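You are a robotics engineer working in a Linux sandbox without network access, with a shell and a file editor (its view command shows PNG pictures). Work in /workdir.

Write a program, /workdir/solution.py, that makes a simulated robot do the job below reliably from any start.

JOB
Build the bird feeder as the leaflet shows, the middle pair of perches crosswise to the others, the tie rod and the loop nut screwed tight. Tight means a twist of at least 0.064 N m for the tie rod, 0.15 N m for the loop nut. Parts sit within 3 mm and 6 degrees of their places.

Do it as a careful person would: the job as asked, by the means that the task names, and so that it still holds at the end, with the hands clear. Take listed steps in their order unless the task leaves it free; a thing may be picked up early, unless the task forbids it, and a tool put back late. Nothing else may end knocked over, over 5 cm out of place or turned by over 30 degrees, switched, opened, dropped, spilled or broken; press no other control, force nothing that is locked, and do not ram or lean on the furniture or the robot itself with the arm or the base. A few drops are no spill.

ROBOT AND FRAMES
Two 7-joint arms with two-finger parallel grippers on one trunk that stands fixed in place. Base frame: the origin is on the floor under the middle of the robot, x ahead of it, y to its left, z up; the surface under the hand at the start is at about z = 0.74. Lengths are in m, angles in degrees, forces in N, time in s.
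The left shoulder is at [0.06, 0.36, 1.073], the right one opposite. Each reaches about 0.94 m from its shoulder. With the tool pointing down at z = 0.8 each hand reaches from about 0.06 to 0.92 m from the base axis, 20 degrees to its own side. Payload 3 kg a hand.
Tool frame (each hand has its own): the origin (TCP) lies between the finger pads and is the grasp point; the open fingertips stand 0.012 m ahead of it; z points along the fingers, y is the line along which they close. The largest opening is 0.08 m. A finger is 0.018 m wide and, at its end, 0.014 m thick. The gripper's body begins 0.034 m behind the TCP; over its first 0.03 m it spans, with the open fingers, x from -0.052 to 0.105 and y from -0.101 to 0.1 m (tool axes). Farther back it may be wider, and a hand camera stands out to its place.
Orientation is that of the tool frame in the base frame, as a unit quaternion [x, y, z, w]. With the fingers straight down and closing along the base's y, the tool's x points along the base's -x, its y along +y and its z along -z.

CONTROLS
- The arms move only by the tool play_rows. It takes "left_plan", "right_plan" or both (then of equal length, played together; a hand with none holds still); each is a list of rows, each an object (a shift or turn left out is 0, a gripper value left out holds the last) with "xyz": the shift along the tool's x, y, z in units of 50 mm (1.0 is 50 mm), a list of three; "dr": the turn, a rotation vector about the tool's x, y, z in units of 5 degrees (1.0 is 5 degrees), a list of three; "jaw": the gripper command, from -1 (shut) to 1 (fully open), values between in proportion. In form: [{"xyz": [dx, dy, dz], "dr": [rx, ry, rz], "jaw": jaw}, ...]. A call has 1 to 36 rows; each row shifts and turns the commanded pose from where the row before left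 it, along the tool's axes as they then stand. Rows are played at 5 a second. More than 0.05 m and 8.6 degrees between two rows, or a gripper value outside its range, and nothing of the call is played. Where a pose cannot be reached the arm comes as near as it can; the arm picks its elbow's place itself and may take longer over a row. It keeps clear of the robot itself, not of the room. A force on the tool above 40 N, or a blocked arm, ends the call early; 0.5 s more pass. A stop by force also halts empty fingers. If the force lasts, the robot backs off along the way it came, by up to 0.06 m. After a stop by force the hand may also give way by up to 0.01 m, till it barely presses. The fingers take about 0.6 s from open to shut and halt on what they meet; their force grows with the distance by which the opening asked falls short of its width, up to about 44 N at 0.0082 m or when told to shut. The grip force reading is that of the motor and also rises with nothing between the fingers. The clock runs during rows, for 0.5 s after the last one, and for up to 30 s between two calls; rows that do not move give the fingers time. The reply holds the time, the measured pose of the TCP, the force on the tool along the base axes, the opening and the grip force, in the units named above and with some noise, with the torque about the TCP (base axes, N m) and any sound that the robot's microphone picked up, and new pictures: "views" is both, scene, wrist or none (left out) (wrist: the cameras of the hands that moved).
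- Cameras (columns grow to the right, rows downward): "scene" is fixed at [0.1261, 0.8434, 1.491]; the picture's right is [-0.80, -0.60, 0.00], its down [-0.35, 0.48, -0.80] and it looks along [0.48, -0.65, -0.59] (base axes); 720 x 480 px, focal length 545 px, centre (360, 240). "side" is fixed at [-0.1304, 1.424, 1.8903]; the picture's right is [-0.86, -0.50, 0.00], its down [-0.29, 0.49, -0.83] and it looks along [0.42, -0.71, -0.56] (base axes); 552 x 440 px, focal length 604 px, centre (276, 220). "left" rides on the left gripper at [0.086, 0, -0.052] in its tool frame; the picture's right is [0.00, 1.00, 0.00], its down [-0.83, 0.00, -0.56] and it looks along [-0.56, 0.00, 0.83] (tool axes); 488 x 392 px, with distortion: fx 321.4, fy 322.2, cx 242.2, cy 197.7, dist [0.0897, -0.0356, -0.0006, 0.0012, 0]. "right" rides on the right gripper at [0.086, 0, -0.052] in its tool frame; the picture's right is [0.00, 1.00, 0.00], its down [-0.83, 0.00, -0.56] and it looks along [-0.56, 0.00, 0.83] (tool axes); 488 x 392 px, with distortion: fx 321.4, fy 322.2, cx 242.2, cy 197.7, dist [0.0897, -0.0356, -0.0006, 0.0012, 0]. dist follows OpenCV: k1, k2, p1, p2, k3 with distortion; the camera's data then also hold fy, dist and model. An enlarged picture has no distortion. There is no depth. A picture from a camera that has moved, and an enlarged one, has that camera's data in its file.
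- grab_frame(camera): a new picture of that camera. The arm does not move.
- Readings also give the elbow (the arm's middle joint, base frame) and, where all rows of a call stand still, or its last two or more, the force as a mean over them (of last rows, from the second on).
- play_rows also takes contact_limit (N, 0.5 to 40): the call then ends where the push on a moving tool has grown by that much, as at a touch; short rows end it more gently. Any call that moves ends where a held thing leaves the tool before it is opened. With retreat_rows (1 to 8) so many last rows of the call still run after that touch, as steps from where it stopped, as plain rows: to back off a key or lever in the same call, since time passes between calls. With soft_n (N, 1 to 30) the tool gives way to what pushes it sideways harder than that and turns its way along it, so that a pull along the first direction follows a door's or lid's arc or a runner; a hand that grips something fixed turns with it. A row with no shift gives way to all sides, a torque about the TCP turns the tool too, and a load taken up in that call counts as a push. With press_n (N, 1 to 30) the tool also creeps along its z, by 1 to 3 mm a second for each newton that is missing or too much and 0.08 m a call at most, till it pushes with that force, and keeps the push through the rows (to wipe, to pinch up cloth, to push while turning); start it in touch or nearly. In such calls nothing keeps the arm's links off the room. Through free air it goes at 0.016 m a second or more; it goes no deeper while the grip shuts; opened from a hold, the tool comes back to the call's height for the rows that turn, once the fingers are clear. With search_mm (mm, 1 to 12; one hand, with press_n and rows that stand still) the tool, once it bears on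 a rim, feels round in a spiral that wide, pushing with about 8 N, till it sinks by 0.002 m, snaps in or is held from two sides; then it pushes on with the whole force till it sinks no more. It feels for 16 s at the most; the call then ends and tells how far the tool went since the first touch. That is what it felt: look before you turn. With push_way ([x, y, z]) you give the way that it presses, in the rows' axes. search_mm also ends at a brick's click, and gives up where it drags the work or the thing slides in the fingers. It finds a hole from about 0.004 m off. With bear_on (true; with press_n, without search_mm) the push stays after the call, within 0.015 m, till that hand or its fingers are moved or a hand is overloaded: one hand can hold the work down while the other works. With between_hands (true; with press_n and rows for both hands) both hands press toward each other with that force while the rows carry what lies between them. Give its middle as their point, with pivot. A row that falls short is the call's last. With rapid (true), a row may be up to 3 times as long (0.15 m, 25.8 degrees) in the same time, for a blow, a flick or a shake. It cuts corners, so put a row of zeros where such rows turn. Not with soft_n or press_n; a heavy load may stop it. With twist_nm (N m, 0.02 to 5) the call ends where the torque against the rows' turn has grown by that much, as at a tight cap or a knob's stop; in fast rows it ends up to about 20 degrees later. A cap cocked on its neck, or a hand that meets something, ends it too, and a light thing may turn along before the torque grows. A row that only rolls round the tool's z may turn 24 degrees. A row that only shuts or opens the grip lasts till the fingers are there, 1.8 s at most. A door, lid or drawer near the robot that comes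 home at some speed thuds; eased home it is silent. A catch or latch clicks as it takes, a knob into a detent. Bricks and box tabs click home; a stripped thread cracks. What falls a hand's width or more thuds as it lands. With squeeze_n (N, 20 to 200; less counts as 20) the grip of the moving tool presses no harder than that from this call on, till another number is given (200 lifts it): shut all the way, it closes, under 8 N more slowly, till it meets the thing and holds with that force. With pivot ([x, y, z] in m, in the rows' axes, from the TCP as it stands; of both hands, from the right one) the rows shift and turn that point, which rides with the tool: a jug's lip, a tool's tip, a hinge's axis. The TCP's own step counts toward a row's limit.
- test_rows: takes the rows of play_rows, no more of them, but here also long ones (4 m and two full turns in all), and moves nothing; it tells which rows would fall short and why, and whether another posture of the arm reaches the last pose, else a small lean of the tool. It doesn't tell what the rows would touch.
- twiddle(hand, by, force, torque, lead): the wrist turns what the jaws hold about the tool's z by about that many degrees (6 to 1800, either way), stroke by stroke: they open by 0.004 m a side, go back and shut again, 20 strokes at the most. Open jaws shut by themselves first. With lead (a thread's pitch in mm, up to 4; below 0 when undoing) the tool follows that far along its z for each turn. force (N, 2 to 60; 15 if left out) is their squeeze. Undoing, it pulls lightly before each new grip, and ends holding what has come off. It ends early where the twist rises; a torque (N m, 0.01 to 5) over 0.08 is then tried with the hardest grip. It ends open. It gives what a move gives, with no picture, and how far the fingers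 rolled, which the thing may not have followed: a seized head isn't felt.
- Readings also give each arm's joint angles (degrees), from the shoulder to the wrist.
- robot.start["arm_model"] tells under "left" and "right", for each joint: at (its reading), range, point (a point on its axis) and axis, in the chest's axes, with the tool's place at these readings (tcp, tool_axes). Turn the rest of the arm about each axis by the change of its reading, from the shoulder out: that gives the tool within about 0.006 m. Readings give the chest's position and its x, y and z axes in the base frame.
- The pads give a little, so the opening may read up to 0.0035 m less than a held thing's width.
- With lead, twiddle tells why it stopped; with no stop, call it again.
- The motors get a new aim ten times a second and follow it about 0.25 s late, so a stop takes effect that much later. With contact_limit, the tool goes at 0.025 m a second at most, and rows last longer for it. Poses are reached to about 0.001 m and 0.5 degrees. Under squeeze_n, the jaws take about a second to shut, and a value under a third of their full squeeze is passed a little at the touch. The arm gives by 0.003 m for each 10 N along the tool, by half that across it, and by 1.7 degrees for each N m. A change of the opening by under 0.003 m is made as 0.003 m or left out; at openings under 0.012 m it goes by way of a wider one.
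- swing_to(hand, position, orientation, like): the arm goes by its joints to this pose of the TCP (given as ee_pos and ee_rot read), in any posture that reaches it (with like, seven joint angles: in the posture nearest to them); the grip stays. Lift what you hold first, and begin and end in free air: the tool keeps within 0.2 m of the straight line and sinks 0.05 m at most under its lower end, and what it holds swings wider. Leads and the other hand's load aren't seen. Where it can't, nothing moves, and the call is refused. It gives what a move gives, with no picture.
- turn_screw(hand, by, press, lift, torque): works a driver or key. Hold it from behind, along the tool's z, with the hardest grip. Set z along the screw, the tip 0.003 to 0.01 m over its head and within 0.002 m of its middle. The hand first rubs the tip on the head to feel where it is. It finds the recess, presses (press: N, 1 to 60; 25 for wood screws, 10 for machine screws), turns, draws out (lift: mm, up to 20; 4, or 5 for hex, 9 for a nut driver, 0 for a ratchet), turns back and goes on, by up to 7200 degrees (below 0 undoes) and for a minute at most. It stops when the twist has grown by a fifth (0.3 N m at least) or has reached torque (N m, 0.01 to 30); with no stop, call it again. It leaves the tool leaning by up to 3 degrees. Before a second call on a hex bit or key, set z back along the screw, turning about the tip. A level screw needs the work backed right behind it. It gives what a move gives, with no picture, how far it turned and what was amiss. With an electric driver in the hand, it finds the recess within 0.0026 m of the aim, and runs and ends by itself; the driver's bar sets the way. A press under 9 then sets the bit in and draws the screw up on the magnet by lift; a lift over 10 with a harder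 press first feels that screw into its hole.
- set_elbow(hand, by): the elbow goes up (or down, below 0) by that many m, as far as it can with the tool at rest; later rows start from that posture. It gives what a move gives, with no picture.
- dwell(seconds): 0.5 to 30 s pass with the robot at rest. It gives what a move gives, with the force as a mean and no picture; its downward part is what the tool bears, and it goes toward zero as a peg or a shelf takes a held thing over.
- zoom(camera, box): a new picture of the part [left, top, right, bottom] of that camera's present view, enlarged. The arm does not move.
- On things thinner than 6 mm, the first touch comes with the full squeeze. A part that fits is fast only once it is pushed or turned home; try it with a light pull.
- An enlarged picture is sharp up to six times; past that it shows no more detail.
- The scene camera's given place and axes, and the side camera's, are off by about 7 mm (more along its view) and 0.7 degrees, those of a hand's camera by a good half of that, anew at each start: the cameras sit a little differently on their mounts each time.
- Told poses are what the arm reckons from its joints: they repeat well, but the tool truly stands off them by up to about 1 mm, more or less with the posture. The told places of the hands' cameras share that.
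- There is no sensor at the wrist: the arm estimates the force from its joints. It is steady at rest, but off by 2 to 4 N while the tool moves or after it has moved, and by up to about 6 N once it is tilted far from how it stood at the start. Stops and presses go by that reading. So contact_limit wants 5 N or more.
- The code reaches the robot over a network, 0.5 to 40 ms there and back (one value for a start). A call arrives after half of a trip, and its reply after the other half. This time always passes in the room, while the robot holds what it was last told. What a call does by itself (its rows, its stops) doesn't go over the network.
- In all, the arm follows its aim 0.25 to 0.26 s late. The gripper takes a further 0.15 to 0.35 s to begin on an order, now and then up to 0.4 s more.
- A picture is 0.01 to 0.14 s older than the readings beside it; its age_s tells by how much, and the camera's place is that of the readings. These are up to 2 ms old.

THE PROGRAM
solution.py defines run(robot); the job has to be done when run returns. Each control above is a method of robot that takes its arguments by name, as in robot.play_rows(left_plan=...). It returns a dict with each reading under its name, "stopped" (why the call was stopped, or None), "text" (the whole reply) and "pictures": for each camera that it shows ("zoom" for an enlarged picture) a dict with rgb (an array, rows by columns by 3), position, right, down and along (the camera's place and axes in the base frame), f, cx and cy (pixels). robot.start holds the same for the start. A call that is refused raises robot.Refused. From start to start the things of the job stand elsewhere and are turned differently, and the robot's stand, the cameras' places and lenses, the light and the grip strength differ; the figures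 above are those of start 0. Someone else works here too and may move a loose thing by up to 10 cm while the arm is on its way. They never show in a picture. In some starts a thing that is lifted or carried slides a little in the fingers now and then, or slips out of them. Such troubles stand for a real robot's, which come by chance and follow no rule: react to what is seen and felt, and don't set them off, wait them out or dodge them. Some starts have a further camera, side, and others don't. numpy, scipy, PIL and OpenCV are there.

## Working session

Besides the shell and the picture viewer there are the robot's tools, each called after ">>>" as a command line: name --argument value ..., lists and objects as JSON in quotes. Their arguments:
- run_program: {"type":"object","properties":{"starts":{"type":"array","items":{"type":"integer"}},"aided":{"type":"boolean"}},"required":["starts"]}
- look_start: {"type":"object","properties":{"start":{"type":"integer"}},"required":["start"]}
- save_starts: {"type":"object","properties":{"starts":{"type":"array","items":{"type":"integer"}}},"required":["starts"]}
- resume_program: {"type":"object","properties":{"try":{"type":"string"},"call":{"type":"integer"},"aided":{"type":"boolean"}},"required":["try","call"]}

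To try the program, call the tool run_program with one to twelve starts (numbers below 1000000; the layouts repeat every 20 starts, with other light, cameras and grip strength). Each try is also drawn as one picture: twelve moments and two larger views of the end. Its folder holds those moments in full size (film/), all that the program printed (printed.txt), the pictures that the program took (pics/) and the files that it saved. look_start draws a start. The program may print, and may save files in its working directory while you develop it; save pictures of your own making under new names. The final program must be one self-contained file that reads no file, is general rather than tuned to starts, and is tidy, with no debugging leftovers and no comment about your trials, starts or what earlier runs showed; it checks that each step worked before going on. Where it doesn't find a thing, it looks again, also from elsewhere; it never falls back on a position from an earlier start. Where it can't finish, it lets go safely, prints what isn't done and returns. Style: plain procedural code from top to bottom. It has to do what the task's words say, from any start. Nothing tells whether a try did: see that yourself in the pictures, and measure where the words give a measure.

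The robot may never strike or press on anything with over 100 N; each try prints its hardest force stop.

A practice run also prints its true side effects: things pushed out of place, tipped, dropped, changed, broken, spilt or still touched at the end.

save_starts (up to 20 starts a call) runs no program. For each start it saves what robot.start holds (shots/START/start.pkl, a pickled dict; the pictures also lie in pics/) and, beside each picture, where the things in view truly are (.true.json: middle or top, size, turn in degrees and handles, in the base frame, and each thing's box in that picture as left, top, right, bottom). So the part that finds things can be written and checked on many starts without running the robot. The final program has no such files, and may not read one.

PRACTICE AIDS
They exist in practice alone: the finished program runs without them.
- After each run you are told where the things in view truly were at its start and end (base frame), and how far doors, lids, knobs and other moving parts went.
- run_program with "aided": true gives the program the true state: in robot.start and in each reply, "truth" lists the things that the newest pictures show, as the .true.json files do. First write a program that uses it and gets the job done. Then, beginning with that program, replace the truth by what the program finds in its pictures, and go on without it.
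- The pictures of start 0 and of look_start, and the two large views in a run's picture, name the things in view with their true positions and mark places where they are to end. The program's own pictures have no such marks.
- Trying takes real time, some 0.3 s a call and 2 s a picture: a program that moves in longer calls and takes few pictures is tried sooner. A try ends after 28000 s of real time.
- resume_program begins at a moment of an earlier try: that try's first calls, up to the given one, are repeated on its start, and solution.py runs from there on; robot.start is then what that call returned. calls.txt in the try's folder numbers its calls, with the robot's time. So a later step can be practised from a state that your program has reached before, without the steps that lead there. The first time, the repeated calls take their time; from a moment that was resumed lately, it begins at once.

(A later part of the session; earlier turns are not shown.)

```bash
cd /workdir && ls && cat build.sh && cat d_aside.py && cat tail.py && wc -l src/*
```

```text
__pycache__
build.sh
bundle.py
d_aside.py
d_drop.py
d_exp.py
d_nut.py
d_rack.py
d_rod.py
d_scatter.py
d_way.py
dev.py
dims.py
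e1.py
e10.py
e2.py
e3.py
e30.py
e31.py
e32.py
e33.py
e34.py
e40.py
e41.py
e42.py
e50.py
e51.py
e52.py
e53.py
e54.py
e55.py
e56.py
ed.py
ends.py
good_6688.py
kin0.py
lg.sh
lib0.py
meas.py
mk.py
mont.py
ov.py
ov.sh
pics
runs
sheet.py
shots
solution.py
src
start0
t1.py
t10.py
t11.py
t12.py
t13.py
t13o.py
t14.py
t15.py
t16.py
t17.py
t18.py
t19.py
t2.py
t20.py
t21.py
t22.py
t23.py
t24.py
t25.py
t26.py
t27.py
t28.py
t29.py
t3.py
t30.py
t31.py
t32.py
t33.py
t34.py
t35.py
t36.py
t4.py
t40.py
t41.py
t42.py
t43.py
t44.py
t45.py
t46.py
t47.py
t48.py
t49.py
t5.py
t50.py
t51.py
t52.py
t53.py
t54.py
t6.py
t60.py
t61.py
t62.py
t63.py
t64.py
t65.py
t66.py
t7.py
t8.py
t9.py
tail.py
v
vw.py
#!/bin/bash
# build.sh [dev files...]: src/*.py (+ dev files) -> solution.py
cd /workdir; cat src/*.py "$@" > solution.py; python3 -m py_compile solution.py && wc -l solution.py

_bring = bring
def bring(robot, step):
    r = _bring(robot, step); n = len(built_things())
    _D["b", n] = _D.get(("b", n), 0) + 1
    if _D["b", n] <= 2 and n in (1, 2, 3, 5, 10, 11, 13, 14, 15, 16): raise Hitch("TEST")
    return r


# ================================================================ development aids (not in the final program)
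import pickle as _pickle, time as _time, traceback as _tb, zlib as _zlib, base64 as _b64
np.set_printoptions(precision=4, suppress=True, linewidth=200)
_D = {"n": 0, "calls": 0, "t0": _time.time(), "c0": _time.process_time(), "truth": [], "view": None, "fits": []}
_NAMES = {'feeder dish': 'dish', 'tie rod': 'rod', 'perch': 'perch', 'seed tube': 'tube', 'port block': 'block', 'seed cone': 'cone', 'feeder roof': 'roof', 'loop nut': 'nut'}
def log(*a):
    with open("log.txt", "a") as f: _print(f"[{STATE['now']['time_s']:.0f}s c{_D['calls']} v{_D['n']}]", *a, file=f)
_print = print
def print(*a): log("PRINT", *a)
class _Robot:
    def __init__(self, r): self.r = r; self.start = r.start; self.Refused = r.Refused
    def __getattr__(self, name):
        def call(**kw):
            _D["calls"] += 1
            reply = getattr(self.r, name)(**kw)
            if reply.get("truth"): _D["truth"] = reply["truth"]["things"] if isinstance(reply["truth"], dict) else reply["truth"]
            text = [l for l in reply["text"].split("\n") if l and not l.startswith(("left_", "right_", "chest", "time_s"))]
            if name != "zoom" and (reply.get("stopped") or any(w in reply["text"] for w in ("reach", "short", "thud", "crack", "click", "sound", "heard", "strokes"))): log("  !", name, (reply.get("stopped") or "")[:90], " ".join(t for t in text if "joints allow" not in t and t != reply.get("stopped"))[:160])
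            return reply
        return call
def _small(v): return {k: (cv2.imencode(".jpg", x, [cv2.IMWRITE_JPEG_QUALITY, 97])[1] if k == "rgb" else x) for k, x in v.items() if k not in ("slopes", "masks")}
def _state(): return {k: ([{a: b for a, b in t.items() if a != "views"} for t in v] if k == "things" else {a: b for a, b in v.items() if a != "pictures"} if k == "now" else v) for k, v in STATE.items() if k != "misleading"}
_photo = photograph
def photograph(robot, hand, points=None):
    v = _photo(robot, hand, points); _D["n"] += 1; v["id"] = _D["n"]
    _pickle.dump({"view": _small(v), "state": _state(), "truth": _D["truth"]}, open(f"v{_D['n']:03d}.pkl", "wb")); return v
def err(thing):
    m = middle_of(thing["kind"], thing["pose"]); c = [t for t in _D["truth"] if _NAMES.get(t["name"]) == thing["kind"]]
    if not c: return "no truth"
    t = min(c, key=lambda t: np.linalg.norm(m - t["centre"]))
    return f"err {np.round((m - t['centre']) * 1000, 1)} lean {lean_of(thing['pose']):.1f}/{t['tilt']} yaw {heading(thing['pose']):.1f}/{t['yaw']}"
def show_things():
    for t in STATE["things"]: log("   ", t["kind"], middle_of(t["kind"], t["pose"]).round(3), f"lean {lean_of(t['pose']):.0f} yaw {heading(t['pose']):.0f} s {t.get('score', 0):.2f}")
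def checkpoint(name):
    _pickle.dump((_state(), _D["calls"], _D["n"]), open(f"cp_{name}.pkl", "wb")); log("checkpoint", name, f"cpu {_time.process_time() - _D['c0']:.0f} real {_time.time() - _D['t0']:.0f}")
def restore(robot, text):
    s, _D["calls"], _D["n"] = _pickle.loads(_zlib.decompress(_b64.b64decode(text))); STATE.clear(); STATE.update({"misleading": [], "shunned": [], "troubles": [], "refused": [], "clearings": 0, "astray": False, ("trail", "left"): [], ("trail", "right"): [], **s}); note(robot.start)
_measure = measure
def measure(views, things, frame, spread, search):
    m, share = _measure(views, things, frame, spread, search); c = m @ frame
    if _tb.extract_stack()[-2].name == "fit_feeder" or _tb.extract_stack()[-3].name == "fit_feeder": return m, share
    log("    fit", "+".join(t["kind"] for t in things[:2]), [v.get("id") for v in views], f"{share:.2f}", ((c[:3, 3] - frame[:3, 3]) @ frame[:3, :3] * 1000).round(1), np.degrees(rotation_vector(frame[:3, :3].T @ c[:3, :3])).round(1)); return m, share
def _wrap(name, after):
    f = globals()[name]
    def g(*a, **k):
        r = f(*a, **k); after(r, *a); return r
    globals()[name] = g
_wrap("sharpen", lambda r, robot, h, t: log("  sharpen", h, t["kind"], err(t)))
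_wrap("grasp", lambda r, robot, h, t, g: t["kind"] in THREADS and t["pose"][2, 3] and False or log("  grasp", h, t["kind"], gap(h)))
_wrap("measure_hold", lambda r, v, t: log("  hold", err(t)))
_wrap("sight_seat", lambda r, robot, t, st, *a: log("  support", err(last_built(st["support"]))))
_wrap("sight_rod_top", lambda r, robot, t: log("  rod top", r, "axis", last_built("dish")["pose"][:2, 3]))
_wrap("descend", lambda r, robot, t, p, hs: log("  descend", r, ((t["pose"][:3, 3] - p[:3, 3]) * 1000).round(1), STATE["now"][t["hand"] + "_ft_force"]))
_wrap("is_seated", lambda r, v, t, st: log("  seated", r, err(t)))
_wrap("look_closely", lambda r, robot, t: log("  looked", t["kind"], [(x["kind"], round(x["score"], 2), err(x)) for x in STATE["things"] if x.get("views")]))
_wrap("turn_feeder", lambda r, robot, *d: log("  turned", d, err(last_built("dish"))))
_wrap("put_down", lambda r, robot, h, *p: log("  put down", h))
_carry = carry_out
def carry_out(robot, step):
    n = len(built_things()) - 1
    checkpoint(f"s{n}"); log("STEP", n, step["kind"]); _carry(robot, step)
_recover = recover
def recover(robot, step, attempt=2):
    _D["rec"] = _D.get("rec", 0) + 1; checkpoint(f"h{_D['rec']}"); return _recover(robot, step, attempt)
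def steps(robot, first, last, hitch=False):
    try:
        if hitch: recover(robot, LEAFLET[first])
        for n in range(first, last): carry_out(robot, LEAFLET[n])
        checkpoint(f"s{last}")
    except Exception: print(_tb.format_exc()); checkpoint("fail")
_run = run
def run(robot):
    try: _run(_Robot(robot)); checkpoint("end")
    except Exception: print(_tb.format_exc()); checkpoint("fail")
_wrap("has_caught", lambda r, robot, t, st: log("  caught", r))
_wrap("turns_along", lambda r, robot, h, lean: log("  turns along", r))
_wrap("stroke", lambda r, robot, h, d, p, *a: log("  stroke", round(d), round(r), tool_pose(h)[:3, 3], STATE["now"][h + "_ft_force"], STATE["now"][h + "_wrist_torque"][2]))
_wrap("sight_feeder", lambda r, robot, h, *d: log("  feeder", err(last_built("dish"))))
_wrap("locate_feeder", lambda r, robot: log("  located", err(last_built("dish"))))
_wrap("part_at_place", lambda r, v, st: log("  at place", r and (round(r["score"], 2), err(r))))
_wrap("hand_over", lambda r, robot, g, gs: log("  handed over from", g))
_wrap("post_watcher", lambda r, robot, t, p: log("  watcher", r, r and tool_pose(r)[:3, 3], f"perch way {heading(p):.0f}"))
_wrap("hold_aside", lambda r, robot, h: log("  aside", h, tool_pose(h)[:3, 3]))
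    76 src/10_geometry.py
    52 src/20_shapes.py
   123 src/30_parts.py
    45 src/40_hand.py
   235 src/42_arms.py
   179 src/45_moves.py
   162 src/50_edges.py
   315 src/55_find.py
   330 src/60_look.py
   388 src/70_handle.py
   728 src/80_build.py
  2633 total
```

```bash
cd /workdir && cat src/80_build*
```

```text
# ---------------------------------------------------------------- building the feeder

def step(kind, support, *places):
    """A step of the leaflet: a part, the kind of part that it goes on, and its possible places on that."""
    return {"kind": kind, "support": support, "places": places}


PERCH = step("perch", "block", *(half @ shift(38 * MM, 0, 12 * MM) for half in quarters(2)))
TIER = [PERCH, PERCH, step("tube", "block", shift(z=33 * MM))]
CROSSWISE = step("block", "tube", shift(z=45 * MM) @ turn("z", 90))
LEAFLET = [step("rod", "dish", shift(z=ROD_FOOT)), step("cone", "dish", shift(z=20 * MM)),
           step("block", "dish", *(shift(z=15 * MM) @ quarter for quarter in quarters(4)[:2])), *TIER,
           CROSSWISE, *TIER, CROSSWISE, *TIER,
           step("roof", "tube", shift(z=45 * MM)), step("nut", "roof", shift(z=40 * MM))]
# How far over its seat a part first meets what it goes on.
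ENTRIES = {"cone": 0.0, "block": 5 * MM, "perch": 11 * MM, "tube": 5 * MM, "roof": 5 * MM, **THREADS}
ATTEMPTS = 12
DROOP = 4           # degrees by which a perch hangs in its loose socket
ROLL = 300          # degrees of the wrist's range that a stroke takes
GIVE = 0.3 * MM     # of the arm along the tool, for each newton
LEAN = 10 * GIVE    # how far the hand is sent past a part that it leans on


def last_built(kind):
    return max((thing for thing in built_things() if thing["kind"] == kind), key=lambda thing: thing["pose"][2, 3])


def open_places(step):
    """The step's places, on its support, that no part has taken yet."""
    taken = [thing["pose"][:3, 3] for thing in built_things() if thing["kind"] == step["kind"]]
    support = last_built(step["support"])["pose"]
    return [place for place in step["places"]
            if all(np.linalg.norm((support @ place)[:3, 3] - point) > 0.02 for point in taken)]


def upright(place):
    return shift(*place[:3, 3]) @ turn("z", heading(place))


def seat_of(step, place):
    return upright(last_built(step["support"])["pose"]) @ place


def rise_for(kind, place):
    """How far over its seat a part is brought first: clear of its socket, or of the tie rod's top."""
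    return 0.05 if kind in ("rod", "perch") else TABLE + ROD_TOP + 0.025 - place[2, 3]


def ways_to_fit(step, hand, grips, margin=0.002):
    def path_to(place, grip):
        path = approach(place, grip)
        return [shift(z=share * rise_for(step["kind"], place)) @ path[-1] for share in (1, 0.6)] + path

    seats = [seat_of(step, place) for place in open_places(step)]
    ways = find_ways(hand, step["kind"], seats, grips, surroundings(), path_to, margin)
    return [{**way, "seat": inverse(seat_of(step, np.eye(4))) @ way["place"]} for way in ways]


def spin(degrees):
    """A clockwise turn about the feeder's axis."""
    middle = last_built("dish")["pose"][:3, 3]
    return shift(*middle) @ turn("z", -degrees) @ shift(*-middle)


def fitting_options(step, hand):
    """For each grip the easiest way to fit a part, and the angle that the feeder has to be turned by first."""
    ways, grips = [], FITTING[step["kind"]]
    for angle in {"rod": (0,), "perch": range(0, 181, 30)}.get(step["kind"], (0, 45)):
        move_things(built_things(), spin(angle))
        ways += [{**way, "angle": angle, "cost": way["cost"] + 1.2 * (angle > 0)}
                 for way in ways_to_fit(step, hand, grips)]
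        move_things(built_things(), spin(-angle))
        grips = [grip for grip in grips if not any(way["grip"] is grip and way["cost"] < 1.8 for way in ways)]
    return best_of_each_grip(sorted(ways, key=cost_of))


def fit_feeder(view, guess, low, high):
    """The dish's pose near a guess, turned by low to high degrees, in which a view shows the feeder, and the share."""
    feeder, dish, fits = built_things(), last_built("dish")["pose"], []
    telltales = [thing for thing in feeder if thing["kind"] in ("block", "perch")] or feeder
    for yaw in range(-(-low // 8) * 8, high + 1, 8):
        start = guess @ turn("z", yaw)
        move_things(feeder, start @ inverse(dish))
        motion, share = measure([view], feeder, start, (5, 5, 0.5, 0.1, 0.1, 3), 10)
        move_things(feeder, motion)
        fits.append((level(motion @ start), (share + share_shown([view], telltales)) / 2 - 0.0003 * abs(yaw)))
        move_things(feeder, dish @ inverse(motion @ start))
    return max(fits, key=lambda fit: fit[1])


def move_feeder(place, share):
    if share < SEEN:
        raise Hitch("the feeder isn't where it was seen")
    move_things(built_things(), place @ inverse(last_built("dish")["pose"]))


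def sight_feeder(robot, hand, low=0, high=0):
    view = photograph(robot, hand, corners_of(built_things()))
    move_feeder(*fit_feeder(view, last_built("dish")["pose"], low, high))


def locate_feeder(robot):
    """Finds where the feeder stands, in case it was moved; gives two views of it."""
    for hand in filter(held_by, HANDS):
        hold_aside(robot, hand)
    views = []
    top = corners_of([thing for thing in built_things() if thing["kind"] != "rod"])[:, 2].max()
    for degrees in (96, 0):
        dish = last_built("dish")["pose"]
        point = np.append(dish[:2, 3], top - 0.02)
        hand = look_at(robot, free_hands(point), point, (0.3, 0.38), (0, 15), away_from=views)
        view = photograph(robot, hand)
        fits = [fit_feeder(view, dish, -degrees, degrees)]
        if fits[0][1] < 0.55:
            unknown = covered(view, [thing for thing in loose_things() if COLOURS[thing["kind"]] != "green"])
            reach = int(0.13 * view["f"] / project(view, point)[1])
            fits.append(fit_feeder(view, match_outline(view, "dish", dish, unknown, reach)[1], -96, 96))
        move_feeder(*max(fits, key=lambda fit: fit[1]))
        views.append(view)
    return views


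def rolling(degrees, pace=24, axis=UP):
    """Rows that turn the tool about its z, or another axis, by pace degrees each; above 0 is the way that tightens."""
    count = int(abs(degrees) / pace) + 1
    return [{"dr": (axis * degrees / count / 5).tolist()}] * count


def advancing(distance):
    return [{"xyz": [0, 0, float(distance) / 0.05]}]


def room_to_roll(hand, joints=None):
    """How many degrees the wrist can still turn the way that tightens."""
    joints = posture(hand) if joints is None else joints
    tools, axes, _ = chain(hand, joints[None])
    low, high = STATE["arm", hand]["limits"][6]
    return np.degrees(high - joints[6] if axes[0, 6] @ tools[0, :3, 2] > 0 else joints[6] - low)


def with_most_roll(ways):
    """Of the easy ways, the one that leaves the wrist most room to turn."""
    return min(ways, key=lambda way: 0.3 * way["cost"] - room_to_roll(way["hand"], way["posture"]) / 100)


def in_dish():
    """The loose things that have fallen into the dish."""
    return [thing for thing in loose_things() if difference(thing["pose"], last_built("dish")["pose"])[0] < 0.075]


def turn_feeder(robot, degrees, offset=(0.0, 0.0)):
    """Turns the feeder by its tie rod, the way that tightens the rod, and shifts it, with its weight off the table."""
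    rod, grip = last_built("rod"), FITTING["rod"][0]
    ways = [way for hand in free_hands(rod["pose"][:3, 3]) for way in ways_to_take(rod, hand, [grip])]
    hand = travel_to_first(robot, sorted(ways, key=cost_of))["hand"]
    set_opening(robot, hand, grip["opening"])
    play(robot, hand, rolling(min(0, room_to_roll(hand) - degrees - 10)))
    sight_feeder(robot, hand)
    path = approach(shift(*rod["pose"][:3, 3]) @ turn("z", heading(tool_pose(hand)) - heading(grip["pose"])), grip)
    STATE["way out", hand] = [path[1], path[0]]
    if not (glide(robot, hand, path[1], 0.012) and feel_to(robot, hand, path[-1])):
        raise Hitch("the hand can't get to the tie rod")
    settle(robot, hand, path[-1], 0.0004)
    shut(robot, hand, 200)
    play(robot, hand, advancing(-LEAN) + rolling(degrees, 10) + advancing(LEAN))
    if any(offset):
        start = tool_pose(hand)
        for stop in (shift(z=3 * LEAN), shift(*offset, 3 * LEAN), shift(*offset)):
            glide(robot, hand, stop @ start, 0.003)
    set_opening(robot, hand, grip["opening"])
    move_things(built_things() + in_dish(), shift(*offset) @ spin(degrees))
    STATE["way out", hand] = [shift(z=0.075) @ tool_pose(hand)]
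    way_out(robot, hand)
    sight_feeder(robot, hand, -8, degrees)


def make_way(robot, thing):
    """Turns or shifts the feeder so that a hand gets at a part in it, by it or behind it; tells if it could."""
    moved, middle = built_things() + in_dish(), last_built("dish")["pose"][:3, 3]
    kinds, tree = {part["kind"] for part in built_things()}, surroundings(*moved)
    offsets = [way[:3, 0] * size for size in (0.04, 0.08, 0.12, 0.16) for way in quarters(8)]
    offsets = [offset[:2] for offset in offsets if STATE["area"].find_simplex((middle + offset)[:2]) >= 0
               and tree.query(np.linspace(middle + offset / 4, middle + offset))[0].min() > 0.09]
    motions = [(degrees, (0.0, 0.0)) for degrees in (45, 90, 135, 180)] + [(0, offset) for offset in offsets]
    if "rod" in kinds and "roof" not in kinds and np.linalg.norm(thing["pose"][:3, 3] - middle) < 0.3:
        for degrees, offset in motions:
            motion = shift(*offset) @ spin(degrees)
            move_things(moved, motion)
            ways = ways_to_move(thing)
            move_things(moved, inverse(motion))
            if ways:
                turn_feeder(robot, degrees, offset)
                thing["views"] = []
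                return True
    return False


def cut_off_parts():
    """The loose parts that a hand can get at now, but none could once the feeder stands."""
    things = STATE["things"]
    STATE["things"] = [thing for thing in things if thing["kind"] != "rod"] + site()
    parts = [thing for thing in loose_things() if thing["kind"] in FITTING and not ways_to_move(thing)]
    STATE["things"] = things
    return [thing for thing in parts if ways_to_move(thing)]


def clear_site(robot):
    """Lays the parts that the feeder would cut off where the hands can get at them; gives up after a few tries."""
    while STATE["clearings"] < 6 and (parts := cut_off_parts()):
        STATE["clearings"] += 1
        thing = max(parts, key=lambda part: bool(part.get("views")))
        if not thing.get("views"):
            look_closely(robot, thing)
        elif plan := plan_relay(thing, ways_to_move(thing), dict.fromkeys(HANDS, FITTING[thing["kind"]])):
            if take(robot, thing, plan[0]):
                put_down(robot, thing["hand"], plan[1])
        else:
            break


def fetch(robot, step):
    """Gets a part for a step into a hand that can fit it; gives that hand."""
    kind, fits = step["kind"], None
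    if kind == "rod":
        clear_site(robot)
    for _ in range(12):
        fits = fits or {hand: fitting_options(step, hand) for hand in HANDS}
        fitters = {hand: [way["grip"] for way in ways] for hand, ways in fits.items() if ways}
        if not fitters:
            STATE["troubles"] = []
            raise Hitch(f"no hand reaches the place of the {kind}")
        things, plans = find(robot, kind), []
        fallen = [thing for thing in in_dish() if thing["kind"] == kind and thing["score"] > 0.4]
        things = [thing for thing in things if thing.get("misplaced")] or fallen or things
        for thing in things:
            doubt = 0 if thing.get("views") else 1.5 - thing["score"]
            plans += [(way["cost"] + fit["cost"] + doubt, thing, way, fit) for hand in fitters for fit in fits[hand]
                      for way in ways_to_take(thing, hand, [fit["grip"]])[:1]]
        _, thing, way, fit = min(plans, key=lambda plan: plan[0], default=(0, None, None, None))
        thing = thing or max(things, key=lambda thing: bool(thing.get("views")) + thing["score"])
        if not any(map(thing.get, ("views", "standing", "misplaced"))):
            look_closely(robot, thing)
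        elif way and fit["angle"]:
            turn_feeder(robot, fit["angle"])
            fits = None
        elif way:
            take(robot, thing, way)
        elif takes := ways_to_move(thing):
            rearrange(robot, thing, takes, fitters)
        elif len(thing.get("views", [])) == 1:
            look_again(robot, thing)
        elif STATE["troubles"] or make_way(robot, thing) or nudge(robot, thing):
            STATE["troubles"], fits = [], None
        else:
            thing["score"], thing["views"] = 0.0, []
            raise Hitch(f"no hand can get at the {kind}")
        if thing.get("hand"):
            return thing["hand"]
    raise Hitch(f"no {kind} can be had in a grip that fits")


def line_up(robot, thing, place, height, pace=0.008):
    """Brings a held part over a place."""
    glide(robot, thing["hand"], shift(z=height) @ place @ inverse(thing["hold"]), pace)


def descend(robot, thing, place, heights):
    """Lowers a held part through some heights (mm) over a place, steering its foot; tells if it met nothing."""
    hand, free = thing["hand"], push(thing["hand"])
    for height in heights:
        error = place[:3, 3] + height * MM * UP - thing["pose"][:3, 3]
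        if not feel_to(robot, hand, shift(*error) @ tool_pose(hand), 0.002, 8.0) or push(hand) > free + 12:
            return False
    return True


def sight_rod_top(robot, thing):
    """Looks past the held part at the tie rod's top, sets the feeder's place right by that, and gives the top."""
    hand, rod = thing["hand"], last_built("rod")
    corners = corners_of([rod])
    top, choices = corners[corners[:, 2] > TABLE + ROD_TOP - 0.02], []
    for offset in [(0, 0, 0)] + [way[:3, 0] * size for way in quarters(8) for size in (0.02, 0.035, 0.05, 0.065, 0.08)]:
        view = view_from(hand, shift(*offset) @ tool_pose(hand))
        screens = np.concatenate([view["screens"], triangles_of([thing]) + offset])
        if inside(view, project(view, top)[0], 15).all() and not hidden(view, top, screens).any():
            slant = np.linalg.norm(unit(top.mean(0) - view["pose"][:3, 3])[:2])
            choices.append((np.linalg.norm(offset) + 0.2 * slant * (thing["kind"] not in ("block", "tube")), offset))
    _, offset = min(choices, key=lambda choice: choice[0], default=(0, (0, 0, 0)))
    glide(robot, hand, shift(*offset) @ tool_pose(hand), 0.012)
    view = photograph(robot, hand, np.concatenate([top, corners_of([thing])]))
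    measure_hold([view], thing)
    tip = shift(*apply(rod["pose"], (0, 0, ROD_TOP - ROD_FOOT)))
    motion, share = measure([view, photograph(robot, hand, top)], [rod], tip, (3, 3, 0.4, 0.3, 0.3, 0.01), 8)
    if share < SEEN:
        raise Hitch("the tie rod isn't where it was seen")
    move_things(built_things(), shift(*(motion @ tip - tip)[:2, 3]))
    return (motion @ tip)[:3, 3]


def sight_top_tube(robot, hand):
    """Measures from above where the top tube stands: the play of the stack's joints adds up in it."""
    tube = last_built("tube")
    tube["pose"] = upright(tube["pose"])
    view = photograph(robot, hand, corners_of([tube]))
< truncated lines 305-393 >
...nd)


def misfit(thing, place):
    """How far a part is from a place, and by what angle, whichever way round it is."""
    distance, angle = min((difference(thing["pose"], place @ way) for way in SYMMETRIES[thing["kind"]]),
                          key=lambda error: error[0] + error[1] * MM)
    return distance, lean_of(thing["pose"]) if thing["kind"] in ("rod", "cone", "nut") else angle


def is_seated(views, thing, step):
    """Measures a part at its place, and what it stands on; tells whether it sits as it should."""
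    kind, support = thing["kind"], last_built(step["support"])
    motion, share = measure(views, [support], support["pose"], (1, 1, 1, 2, 2, 1), 4)
    if share > 0.45 and difference(motion @ support["pose"], support["pose"])[1] > 3.5:
        return False
    seat = min((seat_of(step, label) for label in open_places(step)), key=lambda place: sum(misfit(thing, place)))
    seat = seat @ turn("y", DROOP * (kind == "perch"))
    if kind == "nut":
        seat = seat @ turn("z", heading(thing["pose"]) - heading(seat))
    fits = []
    for guess, doubt in ((seat, 0.0), (thing["pose"], 0.03)):
        thing["pose"] = guess
        motion, share = measure(views, [thing], guess, (1, 1, 2, 2, 2, 0.01 if kind in ("rod", "cone") else 2), 6)
        fits.append((share - doubt, motion @ guess))
    share, thing["pose"] = max(fits, key=lambda fit: fit[0])
    distance, angle = misfit(thing, seat)
    cocked = kind in ("block", "tube", "roof") and lean_of(thing["pose"]) > 1.5
    return share > SEEN and distance < 0.0025 and angle < 4 and not cocked


def check_seat(robot, thing, step, hands):
    """Looks whether a part sits right, from where some hands are and, if it doesn't seem so, from other sides too."""
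    support, views = last_built(step["support"]), []
    for count in range(3):
        if count or not hands:
            point = middle_of(thing["kind"], thing["pose"])
            sides = (135, 165, 195, 225, 255, 105) if thing["kind"] == "perch" else range(0, 360, 30)
            hands = [look_at(robot, free_hands(point), point, (0.22, 0.3), (0, 15, 30),
                             np.add(sides, heading(thing["pose"])), views)]
        views += [view_on(robot, hand, support, corners_of([thing, support])) for hand in hands]
        if is_seated(views, thing, step):
            return True
    thing["views"] = views
    return False


def stroke(robot, hand, degrees, pace, lean=LEAN, axis=UP, **options):
    """Turns a gripped part the way that tightens, leaning on it; gives the degrees that it has turned by."""
    room = room_to_roll(hand)
    play(robot, hand, advancing(lean + PITCH * degrees / 360))
    if not play(robot, hand, rolling(degrees, pace, axis), **options)["stopped"]:
        play(robot, hand, advancing(-lean))
    check_grip(robot, hand)
    return room - room_to_roll(hand)


def regrasp(robot, hand, thing, seat, degrees):
    """Centres the open fingers on a part that stands in its thread over a seat, rolls them back and grips it."""
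    grip, height = thing["grip"], max(thing["to turn"], 0) / 360 * PITCH
    centred = shift(*seat + height * UP) @ turn("z", heading(tool_pose(hand)) - heading(grip["pose"])) @ grip["pose"]
    settle(robot, hand, centred, 0.0008)
    if degrees > 0:
        play(robot, hand, rolling(-degrees))
    grasp(robot, hand, thing, grip)


def turns_along(robot, hand, lean):
    """Gives a gripped part a short pull; tells whether its twist has turned the whole feeder on the table."""
    sight_feeder(robot, hand, -96, 88)
    before = last_built("dish")["pose"]
    stroke(robot, hand, 24, 3, lean)
    sight_feeder(robot, hand, -24, 0)
    return difference(before, last_built("dish")["pose"])[1] > 6


def has_caught(robot, thing, step):
    """Lifts a part a little, and sees whether what it is screwed to comes along."""
    hand, support = thing["hand"], last_built(step["support"])
    low, lifts = tool_pose(hand)[2, 3], 0
    while tool_pose(hand)[2, 3] - low < 0.005 and lifts < 7:
        play(robot, hand, advancing(-0.003))
        lifts += 1
    view = photograph(robot, hand, corners_of([support]))
    play(robot, hand, advancing(0.003) * lifts)
    motion, share = measure([view], [support], support["pose"], (3, 3, 6, 1.5, 1.5, 5), 10)
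    return share < SEEN or (motion @ support["pose"])[2, 3] - support["pose"][2, 3] > 0.0028


def meet_thread(robot, thing, step, way):
    """Sets a held part on the mouth of its thread; the height of that touch tells if the tie rod has slid along."""
    kind = thing["kind"]
    place, entry = seat_of(step, way["seat"]), THREADS[kind] / MM
    for _ in range(4):
        if kind == "nut":
            place[:2, 3] = thread_on(robot, thing, place)[:2, 3]
        elif feel_to(robot, thing["hand"], shift(z=(entry + 12) * MM) @ place @ inverse(thing["hold"])):
            place = sight_seat(robot, thing, step, way["seat"])
        descend(robot, thing, place, entry + np.array([9, 6, 4, 2, 0.5, -1.5, -3.5, -5.5, -7.5, -10]))
        slide = thing["pose"][2, 3] + GIVE * push(thing["hand"]) - place[2, 3] - THREADS[kind]
        if kind == "nut" or abs(slide) < 0.003:
            return
        thing["hold"] = thing["first hold"] = thing["first hold"] @ shift(z=-slide)
        play(robot, thing["hand"], advancing(-0.015))
    raise Hitch(f"the {kind} doesn't meet the {step['support']} where it should")


def start_thread(robot, thing, step, way):
    """Gives a held part its first turn in its thread and lets go; one that won't catch is laid down for a new look."""
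    hand, kind = thing["hand"], thing["kind"]
    for _ in range(4):
        meet_thread(robot, thing, step, way)
        degrees, axis = min(room_to_roll(hand) - 5, 290), -thing["hold"][:3, 2]
        pivot = (thing["hold"] @ thing["grip"]["pose"])[:3, 3].tolist()
        thing["to turn"] = THREADS[kind] / PITCH * 360 - degrees
        stroke(robot, hand, degrees, 8.3, axis=axis, pivot=pivot)
        if has_caught(robot, thing, step):
            release(robot, hand)
            STATE["way out", hand] = [shift(z=0.075) @ tool_pose(hand)]
            return
        play(robot, hand, rolling(-degrees, 8.3, axis) + advancing(-0.015), pivot=pivot)
        del thing["to turn"]
        sight_feeder(robot, hand, -48, 48)
    way_out(robot, hand)
    put_down(robot, hand)
    raise Hitch(f"the {kind}'s thread doesn't catch")


def screw_rod(robot, hand, rod, seat):
    """Runs the tie rod down in long strokes, and tightens it; tells whether it is tight."""
    while rod["to turn"] > 1.5 * ROLL:
        sight_feeder(robot, hand, -48, 40)
        seen = last_built("dish")["pose"][:3, 3] + ROD_FOOT * UP
        seat = seen if np.linalg.norm(seen - seat) > 0.002 else seat
        regrasp(robot, hand, rod, seat, ROLL + 5 - room_to_roll(hand))
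        rod["to turn"] -= stroke(robot, hand, ROLL, 20)
        release(robot, hand)
    note(robot.twiddle(hand=hand, by=rod["to turn"] + 400, force=15, torque=0.1, lead=PITCH / MM))
    rod["to turn"] = 0
    regrasp(robot, hand, rod, seat, 60 - room_to_roll(hand))
    stroke(robot, hand, 18, 3, twist_nm=0.18)
    tight = turns_along(robot, hand, 0.0)
    release(robot, hand)
    return tight


def screw_nut(robot, hand, nut, seat):
    """Runs the loop nut down in half turns, and tightens it; tells whether it is tight."""
    tight = False
    while not tight and nut["to turn"] > -900:
        regrasp(robot, hand, nut, seat, 180 * (room_to_roll(hand) < 135))
        tight = nut["to turn"] < 540 and turns_along(robot, hand, 1.5 * LEAN)
        if not tight:
            degrees = min(room_to_roll(hand) - 5, 200)
            nut["to turn"] -= stroke(robot, hand, degrees, 12, 1.5 * LEAN, twist_nm=0.28) + 20
        release(robot, hand)
    nut["to turn"] = 0
    return tight


def bring(robot, step):
    """Fetches a step's part, unless a hand has it, and brings it over its place; gives the part and its way."""
    kind = step["kind"]
    for hand in filter(held_by, HANDS):
        if held_by(hand)["kind"] != kind:
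            put_down(robot, hand)
    hand = next(filter(held_by, HANDS), None) or fetch(robot, step)
    thing = held_by(hand)
    ways = ways_to_fit(step, hand, [present_grip(thing)], 0.0005) if look_at_hold(robot, thing) else []
    if not ways:
        put_down(robot, hand)
        raise Hitch(f"the {kind} can't be fitted as it was held")
    way = with_most_roll(ways) if kind in THREADS else ways[0]
    STATE["troubles"].append((hand, way["place"] @ way["grip"]["pose"]))
    travel(robot, hand, way["posture"])
    STATE["way out", hand] = [tool_pose(hand)]
    return thing, way


def screw_part(robot, step):
    """Starts a step's part in its thread, unless it stands there already, and screws it tight."""
    kind = step["kind"]
    thing = next((thing for thing in things_of(kind) if "to turn" in thing), None)
    if thing:
        ways = [way for hand in HANDS for way in ways_to_take(thing, hand, FITTING[kind])]
        if not ways or not reach_for(robot, thing, way := with_most_roll(ways)):
            raise Hitch(f"no hand gets at the {kind} to tighten it")
        thing["grip"] = way["grip"]
    else:
        thing, way = bring(robot, step)
        start_thread(robot, thing, step, way)
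    foot = np.append((thing["pose"] @ thing["grip"]["pose"])[:2, 3], seat_of(step, step["places"][0])[2, 3])
    tight = (screw_rod if kind == "rod" else screw_nut)(robot, way["hand"], thing, foot)
    way_out(robot, way["hand"])
    if not tight:
        raise Hitch(f"the {kind} doesn't get tight")
    seat = seat_of(step, step["places"][0])
    thing["pose"] = shift(*seat[:3, 3]) @ turn("z", heading(thing["pose"]))
    if not check_seat(robot, thing, step, [way["hand"]]):
        raise Hitch(f"the {kind} doesn't sit right")
    return thing


def set_part(robot, step):
    """Sets a step's part in its seat."""
    thing, way = bring(robot, step)
    watcher = None
    if step["kind"] == "perch":
        watcher = post_watcher(robot, thing, way["place"])
    else:
        thread_on(robot, thing, way["place"])
    set_down(robot, thing, step, way, watcher)
    if not check_seat(robot, thing, step, [hand for hand in HANDS if hand in (way["hand"], watcher)]):
        forget(thing)
        raise Hitch(f"the {step['kind']} doesn't sit right")
    return thing


# ---------------------------------------------------------------- putting things right after a hitch

def back_out(robot, hand):
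    """Takes a hand out from among the things; a part that stands in its thread is left there."""
    if "to turn" in (held_by(hand) or ()):
        release(robot, hand)
        STATE["way out", hand] = [shift(z=0.075) @ tool_pose(hand)]
    way_out(robot, hand)


def part_at_place(views, step):
    """The part that some views show in or near one of a step's open places, if they show one."""
    kind, best = step["kind"], {"score": 0.5}
    span = {"block": 180, "tube": 90, "roof": 90, "nut": 180}.get(kind, 1)
    for label in open_places(step)[:2 if kind == "perch" else 1]:
        for yaw in range(0, span, 15):
            for height in {0.0, ENTRIES[kind] / 2, ENTRIES[kind]}:
                thing = {"kind": kind, "pose": seat_of(step, label) @ shift(z=height) @ turn("z", yaw)}
                spread = (1, 1, 2, 0.5, 0.5, 5) if kind in THREADS else (4, 4, 2, 5, 5, 6)
                motion, share = measure(views, [thing], thing["pose"], spread, 10)
                if share - height > best["score"]:
                    best = {"kind": kind, "pose": motion @ thing["pose"], "score": share - height, "views": views}
    return best if "pose" in best else None


def recover(robot, step, attempt):
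    """Backs the hands out and looks at everything anew; gives the step's part if that turns out to be in place.

    With the part still in a hand, every other attempt follows at once.
    """
    kind = step["kind"]
    for hand in HANDS:
        back_out(robot, hand)
    if any(map(held_by, HANDS)) and attempt % 2:
        return None
    for thing in STATE["things"]:
        thing["views"] = []
    for thing in things_of(kind):
        if not thing.get("hand") and ("to turn" in thing or thing.get("standing") or thing.get("misplaced")):
            forget(thing)
            STATE["astray"] = True
    if not STATE["astray"]:
        locate_feeder(robot)
        return None
    if not things_of("rod"):
        expect_rod_in_stand()
    STATE["shunned"] = [{"kind": kind, "pose": seat_of(step, place)} for place in open_places(step)]
    views = locate_feeder(robot)
    thing = part_at_place(views, step)
    STATE["shunned"] = []
    if thing is None:
        for view in views:
            update_things(view)
        search(robot)
    elif kind in THREADS:
        left = thing["pose"][2, 3] - seat_of(step, step["places"][0])[2, 3]
        STATE["things"].append({**thing, "to turn": max(left / PITCH * 360, 0), "standing": True})
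    else:
        STATE["things"].append(thing)
        if check_seat(robot, thing, step, []):
            return thing
        thing.update({"misplaced": True, "on rod": kind != "perch"})
    STATE["astray"] = False
    return None


def count_as_built(thing):
    """Notes a part as built in; once all of its kind are, what else was taken for one is dropped."""
    kind = thing["kind"]
    STATE["things"].append({"kind": kind, "pose": upright(thing["pose"]), "built": True})
    complete = sum(part["kind"] == kind for part in built_things()) == NUMBERS[kind]
    for part in things_of(kind):
        if part is thing or complete and not part.get("built"):
            forget(part)
    STATE["astray"] = False


def carry_out(robot, step):
    """Does a step of the leaflet, trying again after each hitch."""
    STATE["troubles"] = []
    for thing in STATE["things"]:
        thing["views"] = []
    for attempt in range(ATTEMPTS):
        try:
            thing = recover(robot, step, attempt) if attempt else None
            thing = thing or (screw_part if step["kind"] in THREADS else set_part)(robot, step)
        except (Hitch, robot.Refused, ValueError, IndexError) as hitch:
            print(f"Fitting the {step['kind']}: {hitch}.")
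        else:
            count_as_built(thing)
            return
    raise Hitch(f"the {step['kind']} can't be fitted")


def let_go(robot):
    """Leaves the hands empty and clear."""
    for hand in HANDS:
        try:
            back_out(robot, hand)
            if held_by(hand):
                put_down(robot, hand)
            park(robot, hand)
        except Hitch as hitch:
            print(f"The {hand} hand stays where it is: {hitch}.")


def run(robot):
    begin(robot)
    steps = list(LEAFLET)
    try:
        survey(robot)
        while steps:
            carry_out(robot, steps[0])
            steps.pop(0)
        print("The feeder is built.")
    except Hitch as hitch:
        print(f"Stopped, as {hitch}. Not fitted: {', '.join(step['kind'] for step in steps)}.")
    let_go(robot)
```

```bash
cd /workdir && sed -n 298,396p src/80_build.py
```

```text
def sight_top_tube(robot, hand):
    """Measures from above where the top tube stands: the play of the stack's joints adds up in it."""
    tube = last_built("tube")
    tube["pose"] = upright(tube["pose"])
    view = photograph(robot, hand, corners_of([tube]))
    motion, share = measure([view], [tube], tube["pose"], (2, 2, 0.4, 0.1, 0.1, 2), 5)
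    if share > CLEARLY:
        tube["pose"] = upright(motion @ tube["pose"])


def sight_seat(robot, thing, step, seat, watcher=None):
    """Measures a held part and what it is to go on in the same pictures; gives the part's place."""
    support = last_built(step["support"])
    corners = corners_of([thing, support])
    corners = corners[np.linalg.norm(corners - thing["pose"][:3, 3], axis=1) < 0.09]
    views = [photograph(robot, thing["hand"], corners)]
    motion, share = measure(views, [support], support["pose"], (2, 2, 0.8, 0.3, 0.3, 2), 6)
    if share < CLEARLY:
        raise Hitch(f"the {support['kind']} isn't where it was seen")
    move_things(built_things(), upright(motion @ support["pose"]) @ inverse(support["pose"]))
    if watcher:
        views.append(view_on(robot, watcher, support, corners))
    measure_hold(views + ([photograph(robot, thing["hand"])] if thing["kind"] == "rod" else []), thing)
    return seat_of(step, seat)


def thread_on(robot, thing, place):
    """Lowers a held part over the tie rod's top; the cone and the roof fit closely there."""
    kind, top = thing["kind"], place.copy()
    top[:2, 3] = sight_rod_top(robot, thing)[:2]
    if kind == "roof":
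        sight_top_tube(robot, thing["hand"])
    top[2, 3] = TABLE + ROD_TOP - 5 * MM * (kind == "roof")
    line_up(robot, thing, top, 0.018)
    STATE["way out", thing["hand"]] = [shift(z=0.01) @ tool_pose(thing["hand"])]
    if kind in ("cone", "roof"):
        for offset in [np.eye(4)] + [quarter @ shift(0.8 * MM) @ inverse(quarter) for quarter in quarters(4)]:
            if descend(robot, thing, offset @ top, (12, 7, 3, 0, -4, -9, -12, -14, -17, -22)):
                break
            line_up(robot, thing, top, 0.018)
        else:
            raise Hitch(f"the {kind} doesn't go over the tie rod")
    return top


def check_way_down(thing, place):
    """Raises a hitch if the hand's body or the arm would touch something, with a part held as it is now."""
    hand, tree = thing["hand"], surroundings()
    tools = np.array([shift(z=height) @ place @ inverse(thing["hold"])
                      for height in np.linspace(thing["pose"][2, 3] - place[2, 3], 0, 6)])
    postures, reached = solve(hand, tools, [posture(hand)] * len(tools))
    body = [(frame, half - MM) for frame, half in hand_boxes(gap(hand))[6:]]
    if not reached.all() or arm_room(hand, postures, tree).min() < 0.002 or hand_room(tools, body, tree).min() <= 0:
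        raise Hitch(f"the {thing['kind']} has moved in the fingers, and leaves the arm no room")


def lower_roof(robot, roof, place):
    """Lowers the roof, leaning from the tie rod so that its rim takes in the top tube, and rights it with that."""
    offset = (last_built("rod")["pose"] - place)[:3, 3] * (1, 1, 0)
    centred, slant = shift(*offset) @ place, offset / max(np.linalg.norm(offset) / (2.5 * MM), 1)
    lean = Rotation.from_rotvec(np.cross(UP, slant) / (40 * MM)).as_matrix()
    leaning = pose(centred[:3, 3] - slant, lean @ place[:3, :3])
    line_up(robot, roof, leaning, 0.016)
    descend(robot, roof, leaning, (13, 10, 7.5, 5.5, 3, 1))
    if roof["pose"][2, 3] - place[2, 3] < 0.003:
        line_up(robot, roof, centred, 0.0, 0.002)
        move_things([last_built("tube")], shift(*offset))


def set_down(robot, thing, step, way, watcher):
    """Lines a held part up with what it goes on, lowers it into its seat and lets go."""
    hand, kind = thing["hand"], thing["kind"]
    place, entry = seat_of(step, way["seat"]), ENTRIES[kind] / MM
    hover = place @ shift(5 * MM * (kind == "perch"))
    check_way_down(thing, place)
    if not feel_to(robot, hand, shift(z=(entry + 14) * MM) @ hover @ inverse(thing["hold"]), 0.01, 12.0):
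        raise Hitch(f"the {kind} has met something on its way down")
    for _ in range(3 * (kind not in ("cone", "roof"))):
        place = sight_seat(robot, thing, step, way["seat"], watcher)
        distance, angle = difference(shift(z=(entry + 12) * MM) @ place, thing["pose"])
        check_way_down(thing, place)
        line_up(robot, thing, place, (entry + 11) * MM)
        if distance < 0.003 and angle < 2:
            break
    if kind == "roof":
        lower_roof(robot, thing, place)
    else:
        descend(robot, thing, place, (entry + 8, entry + 5, entry + 2.5, entry + 0.5, max(entry - 3, 1), 0))
    if thing["pose"][2, 3] - place[2, 3] > 0.003:
        raise Hitch(f"the {kind} doesn't go into its seat")
    release(robot, hand)
    STATE["astray"] = True
    STATE["way out", hand] = approach(tool_pose(hand), {"pose": np.eye(4)})[1::-1]
    way_out(robot, hand)


def misfit(thing, place):
```

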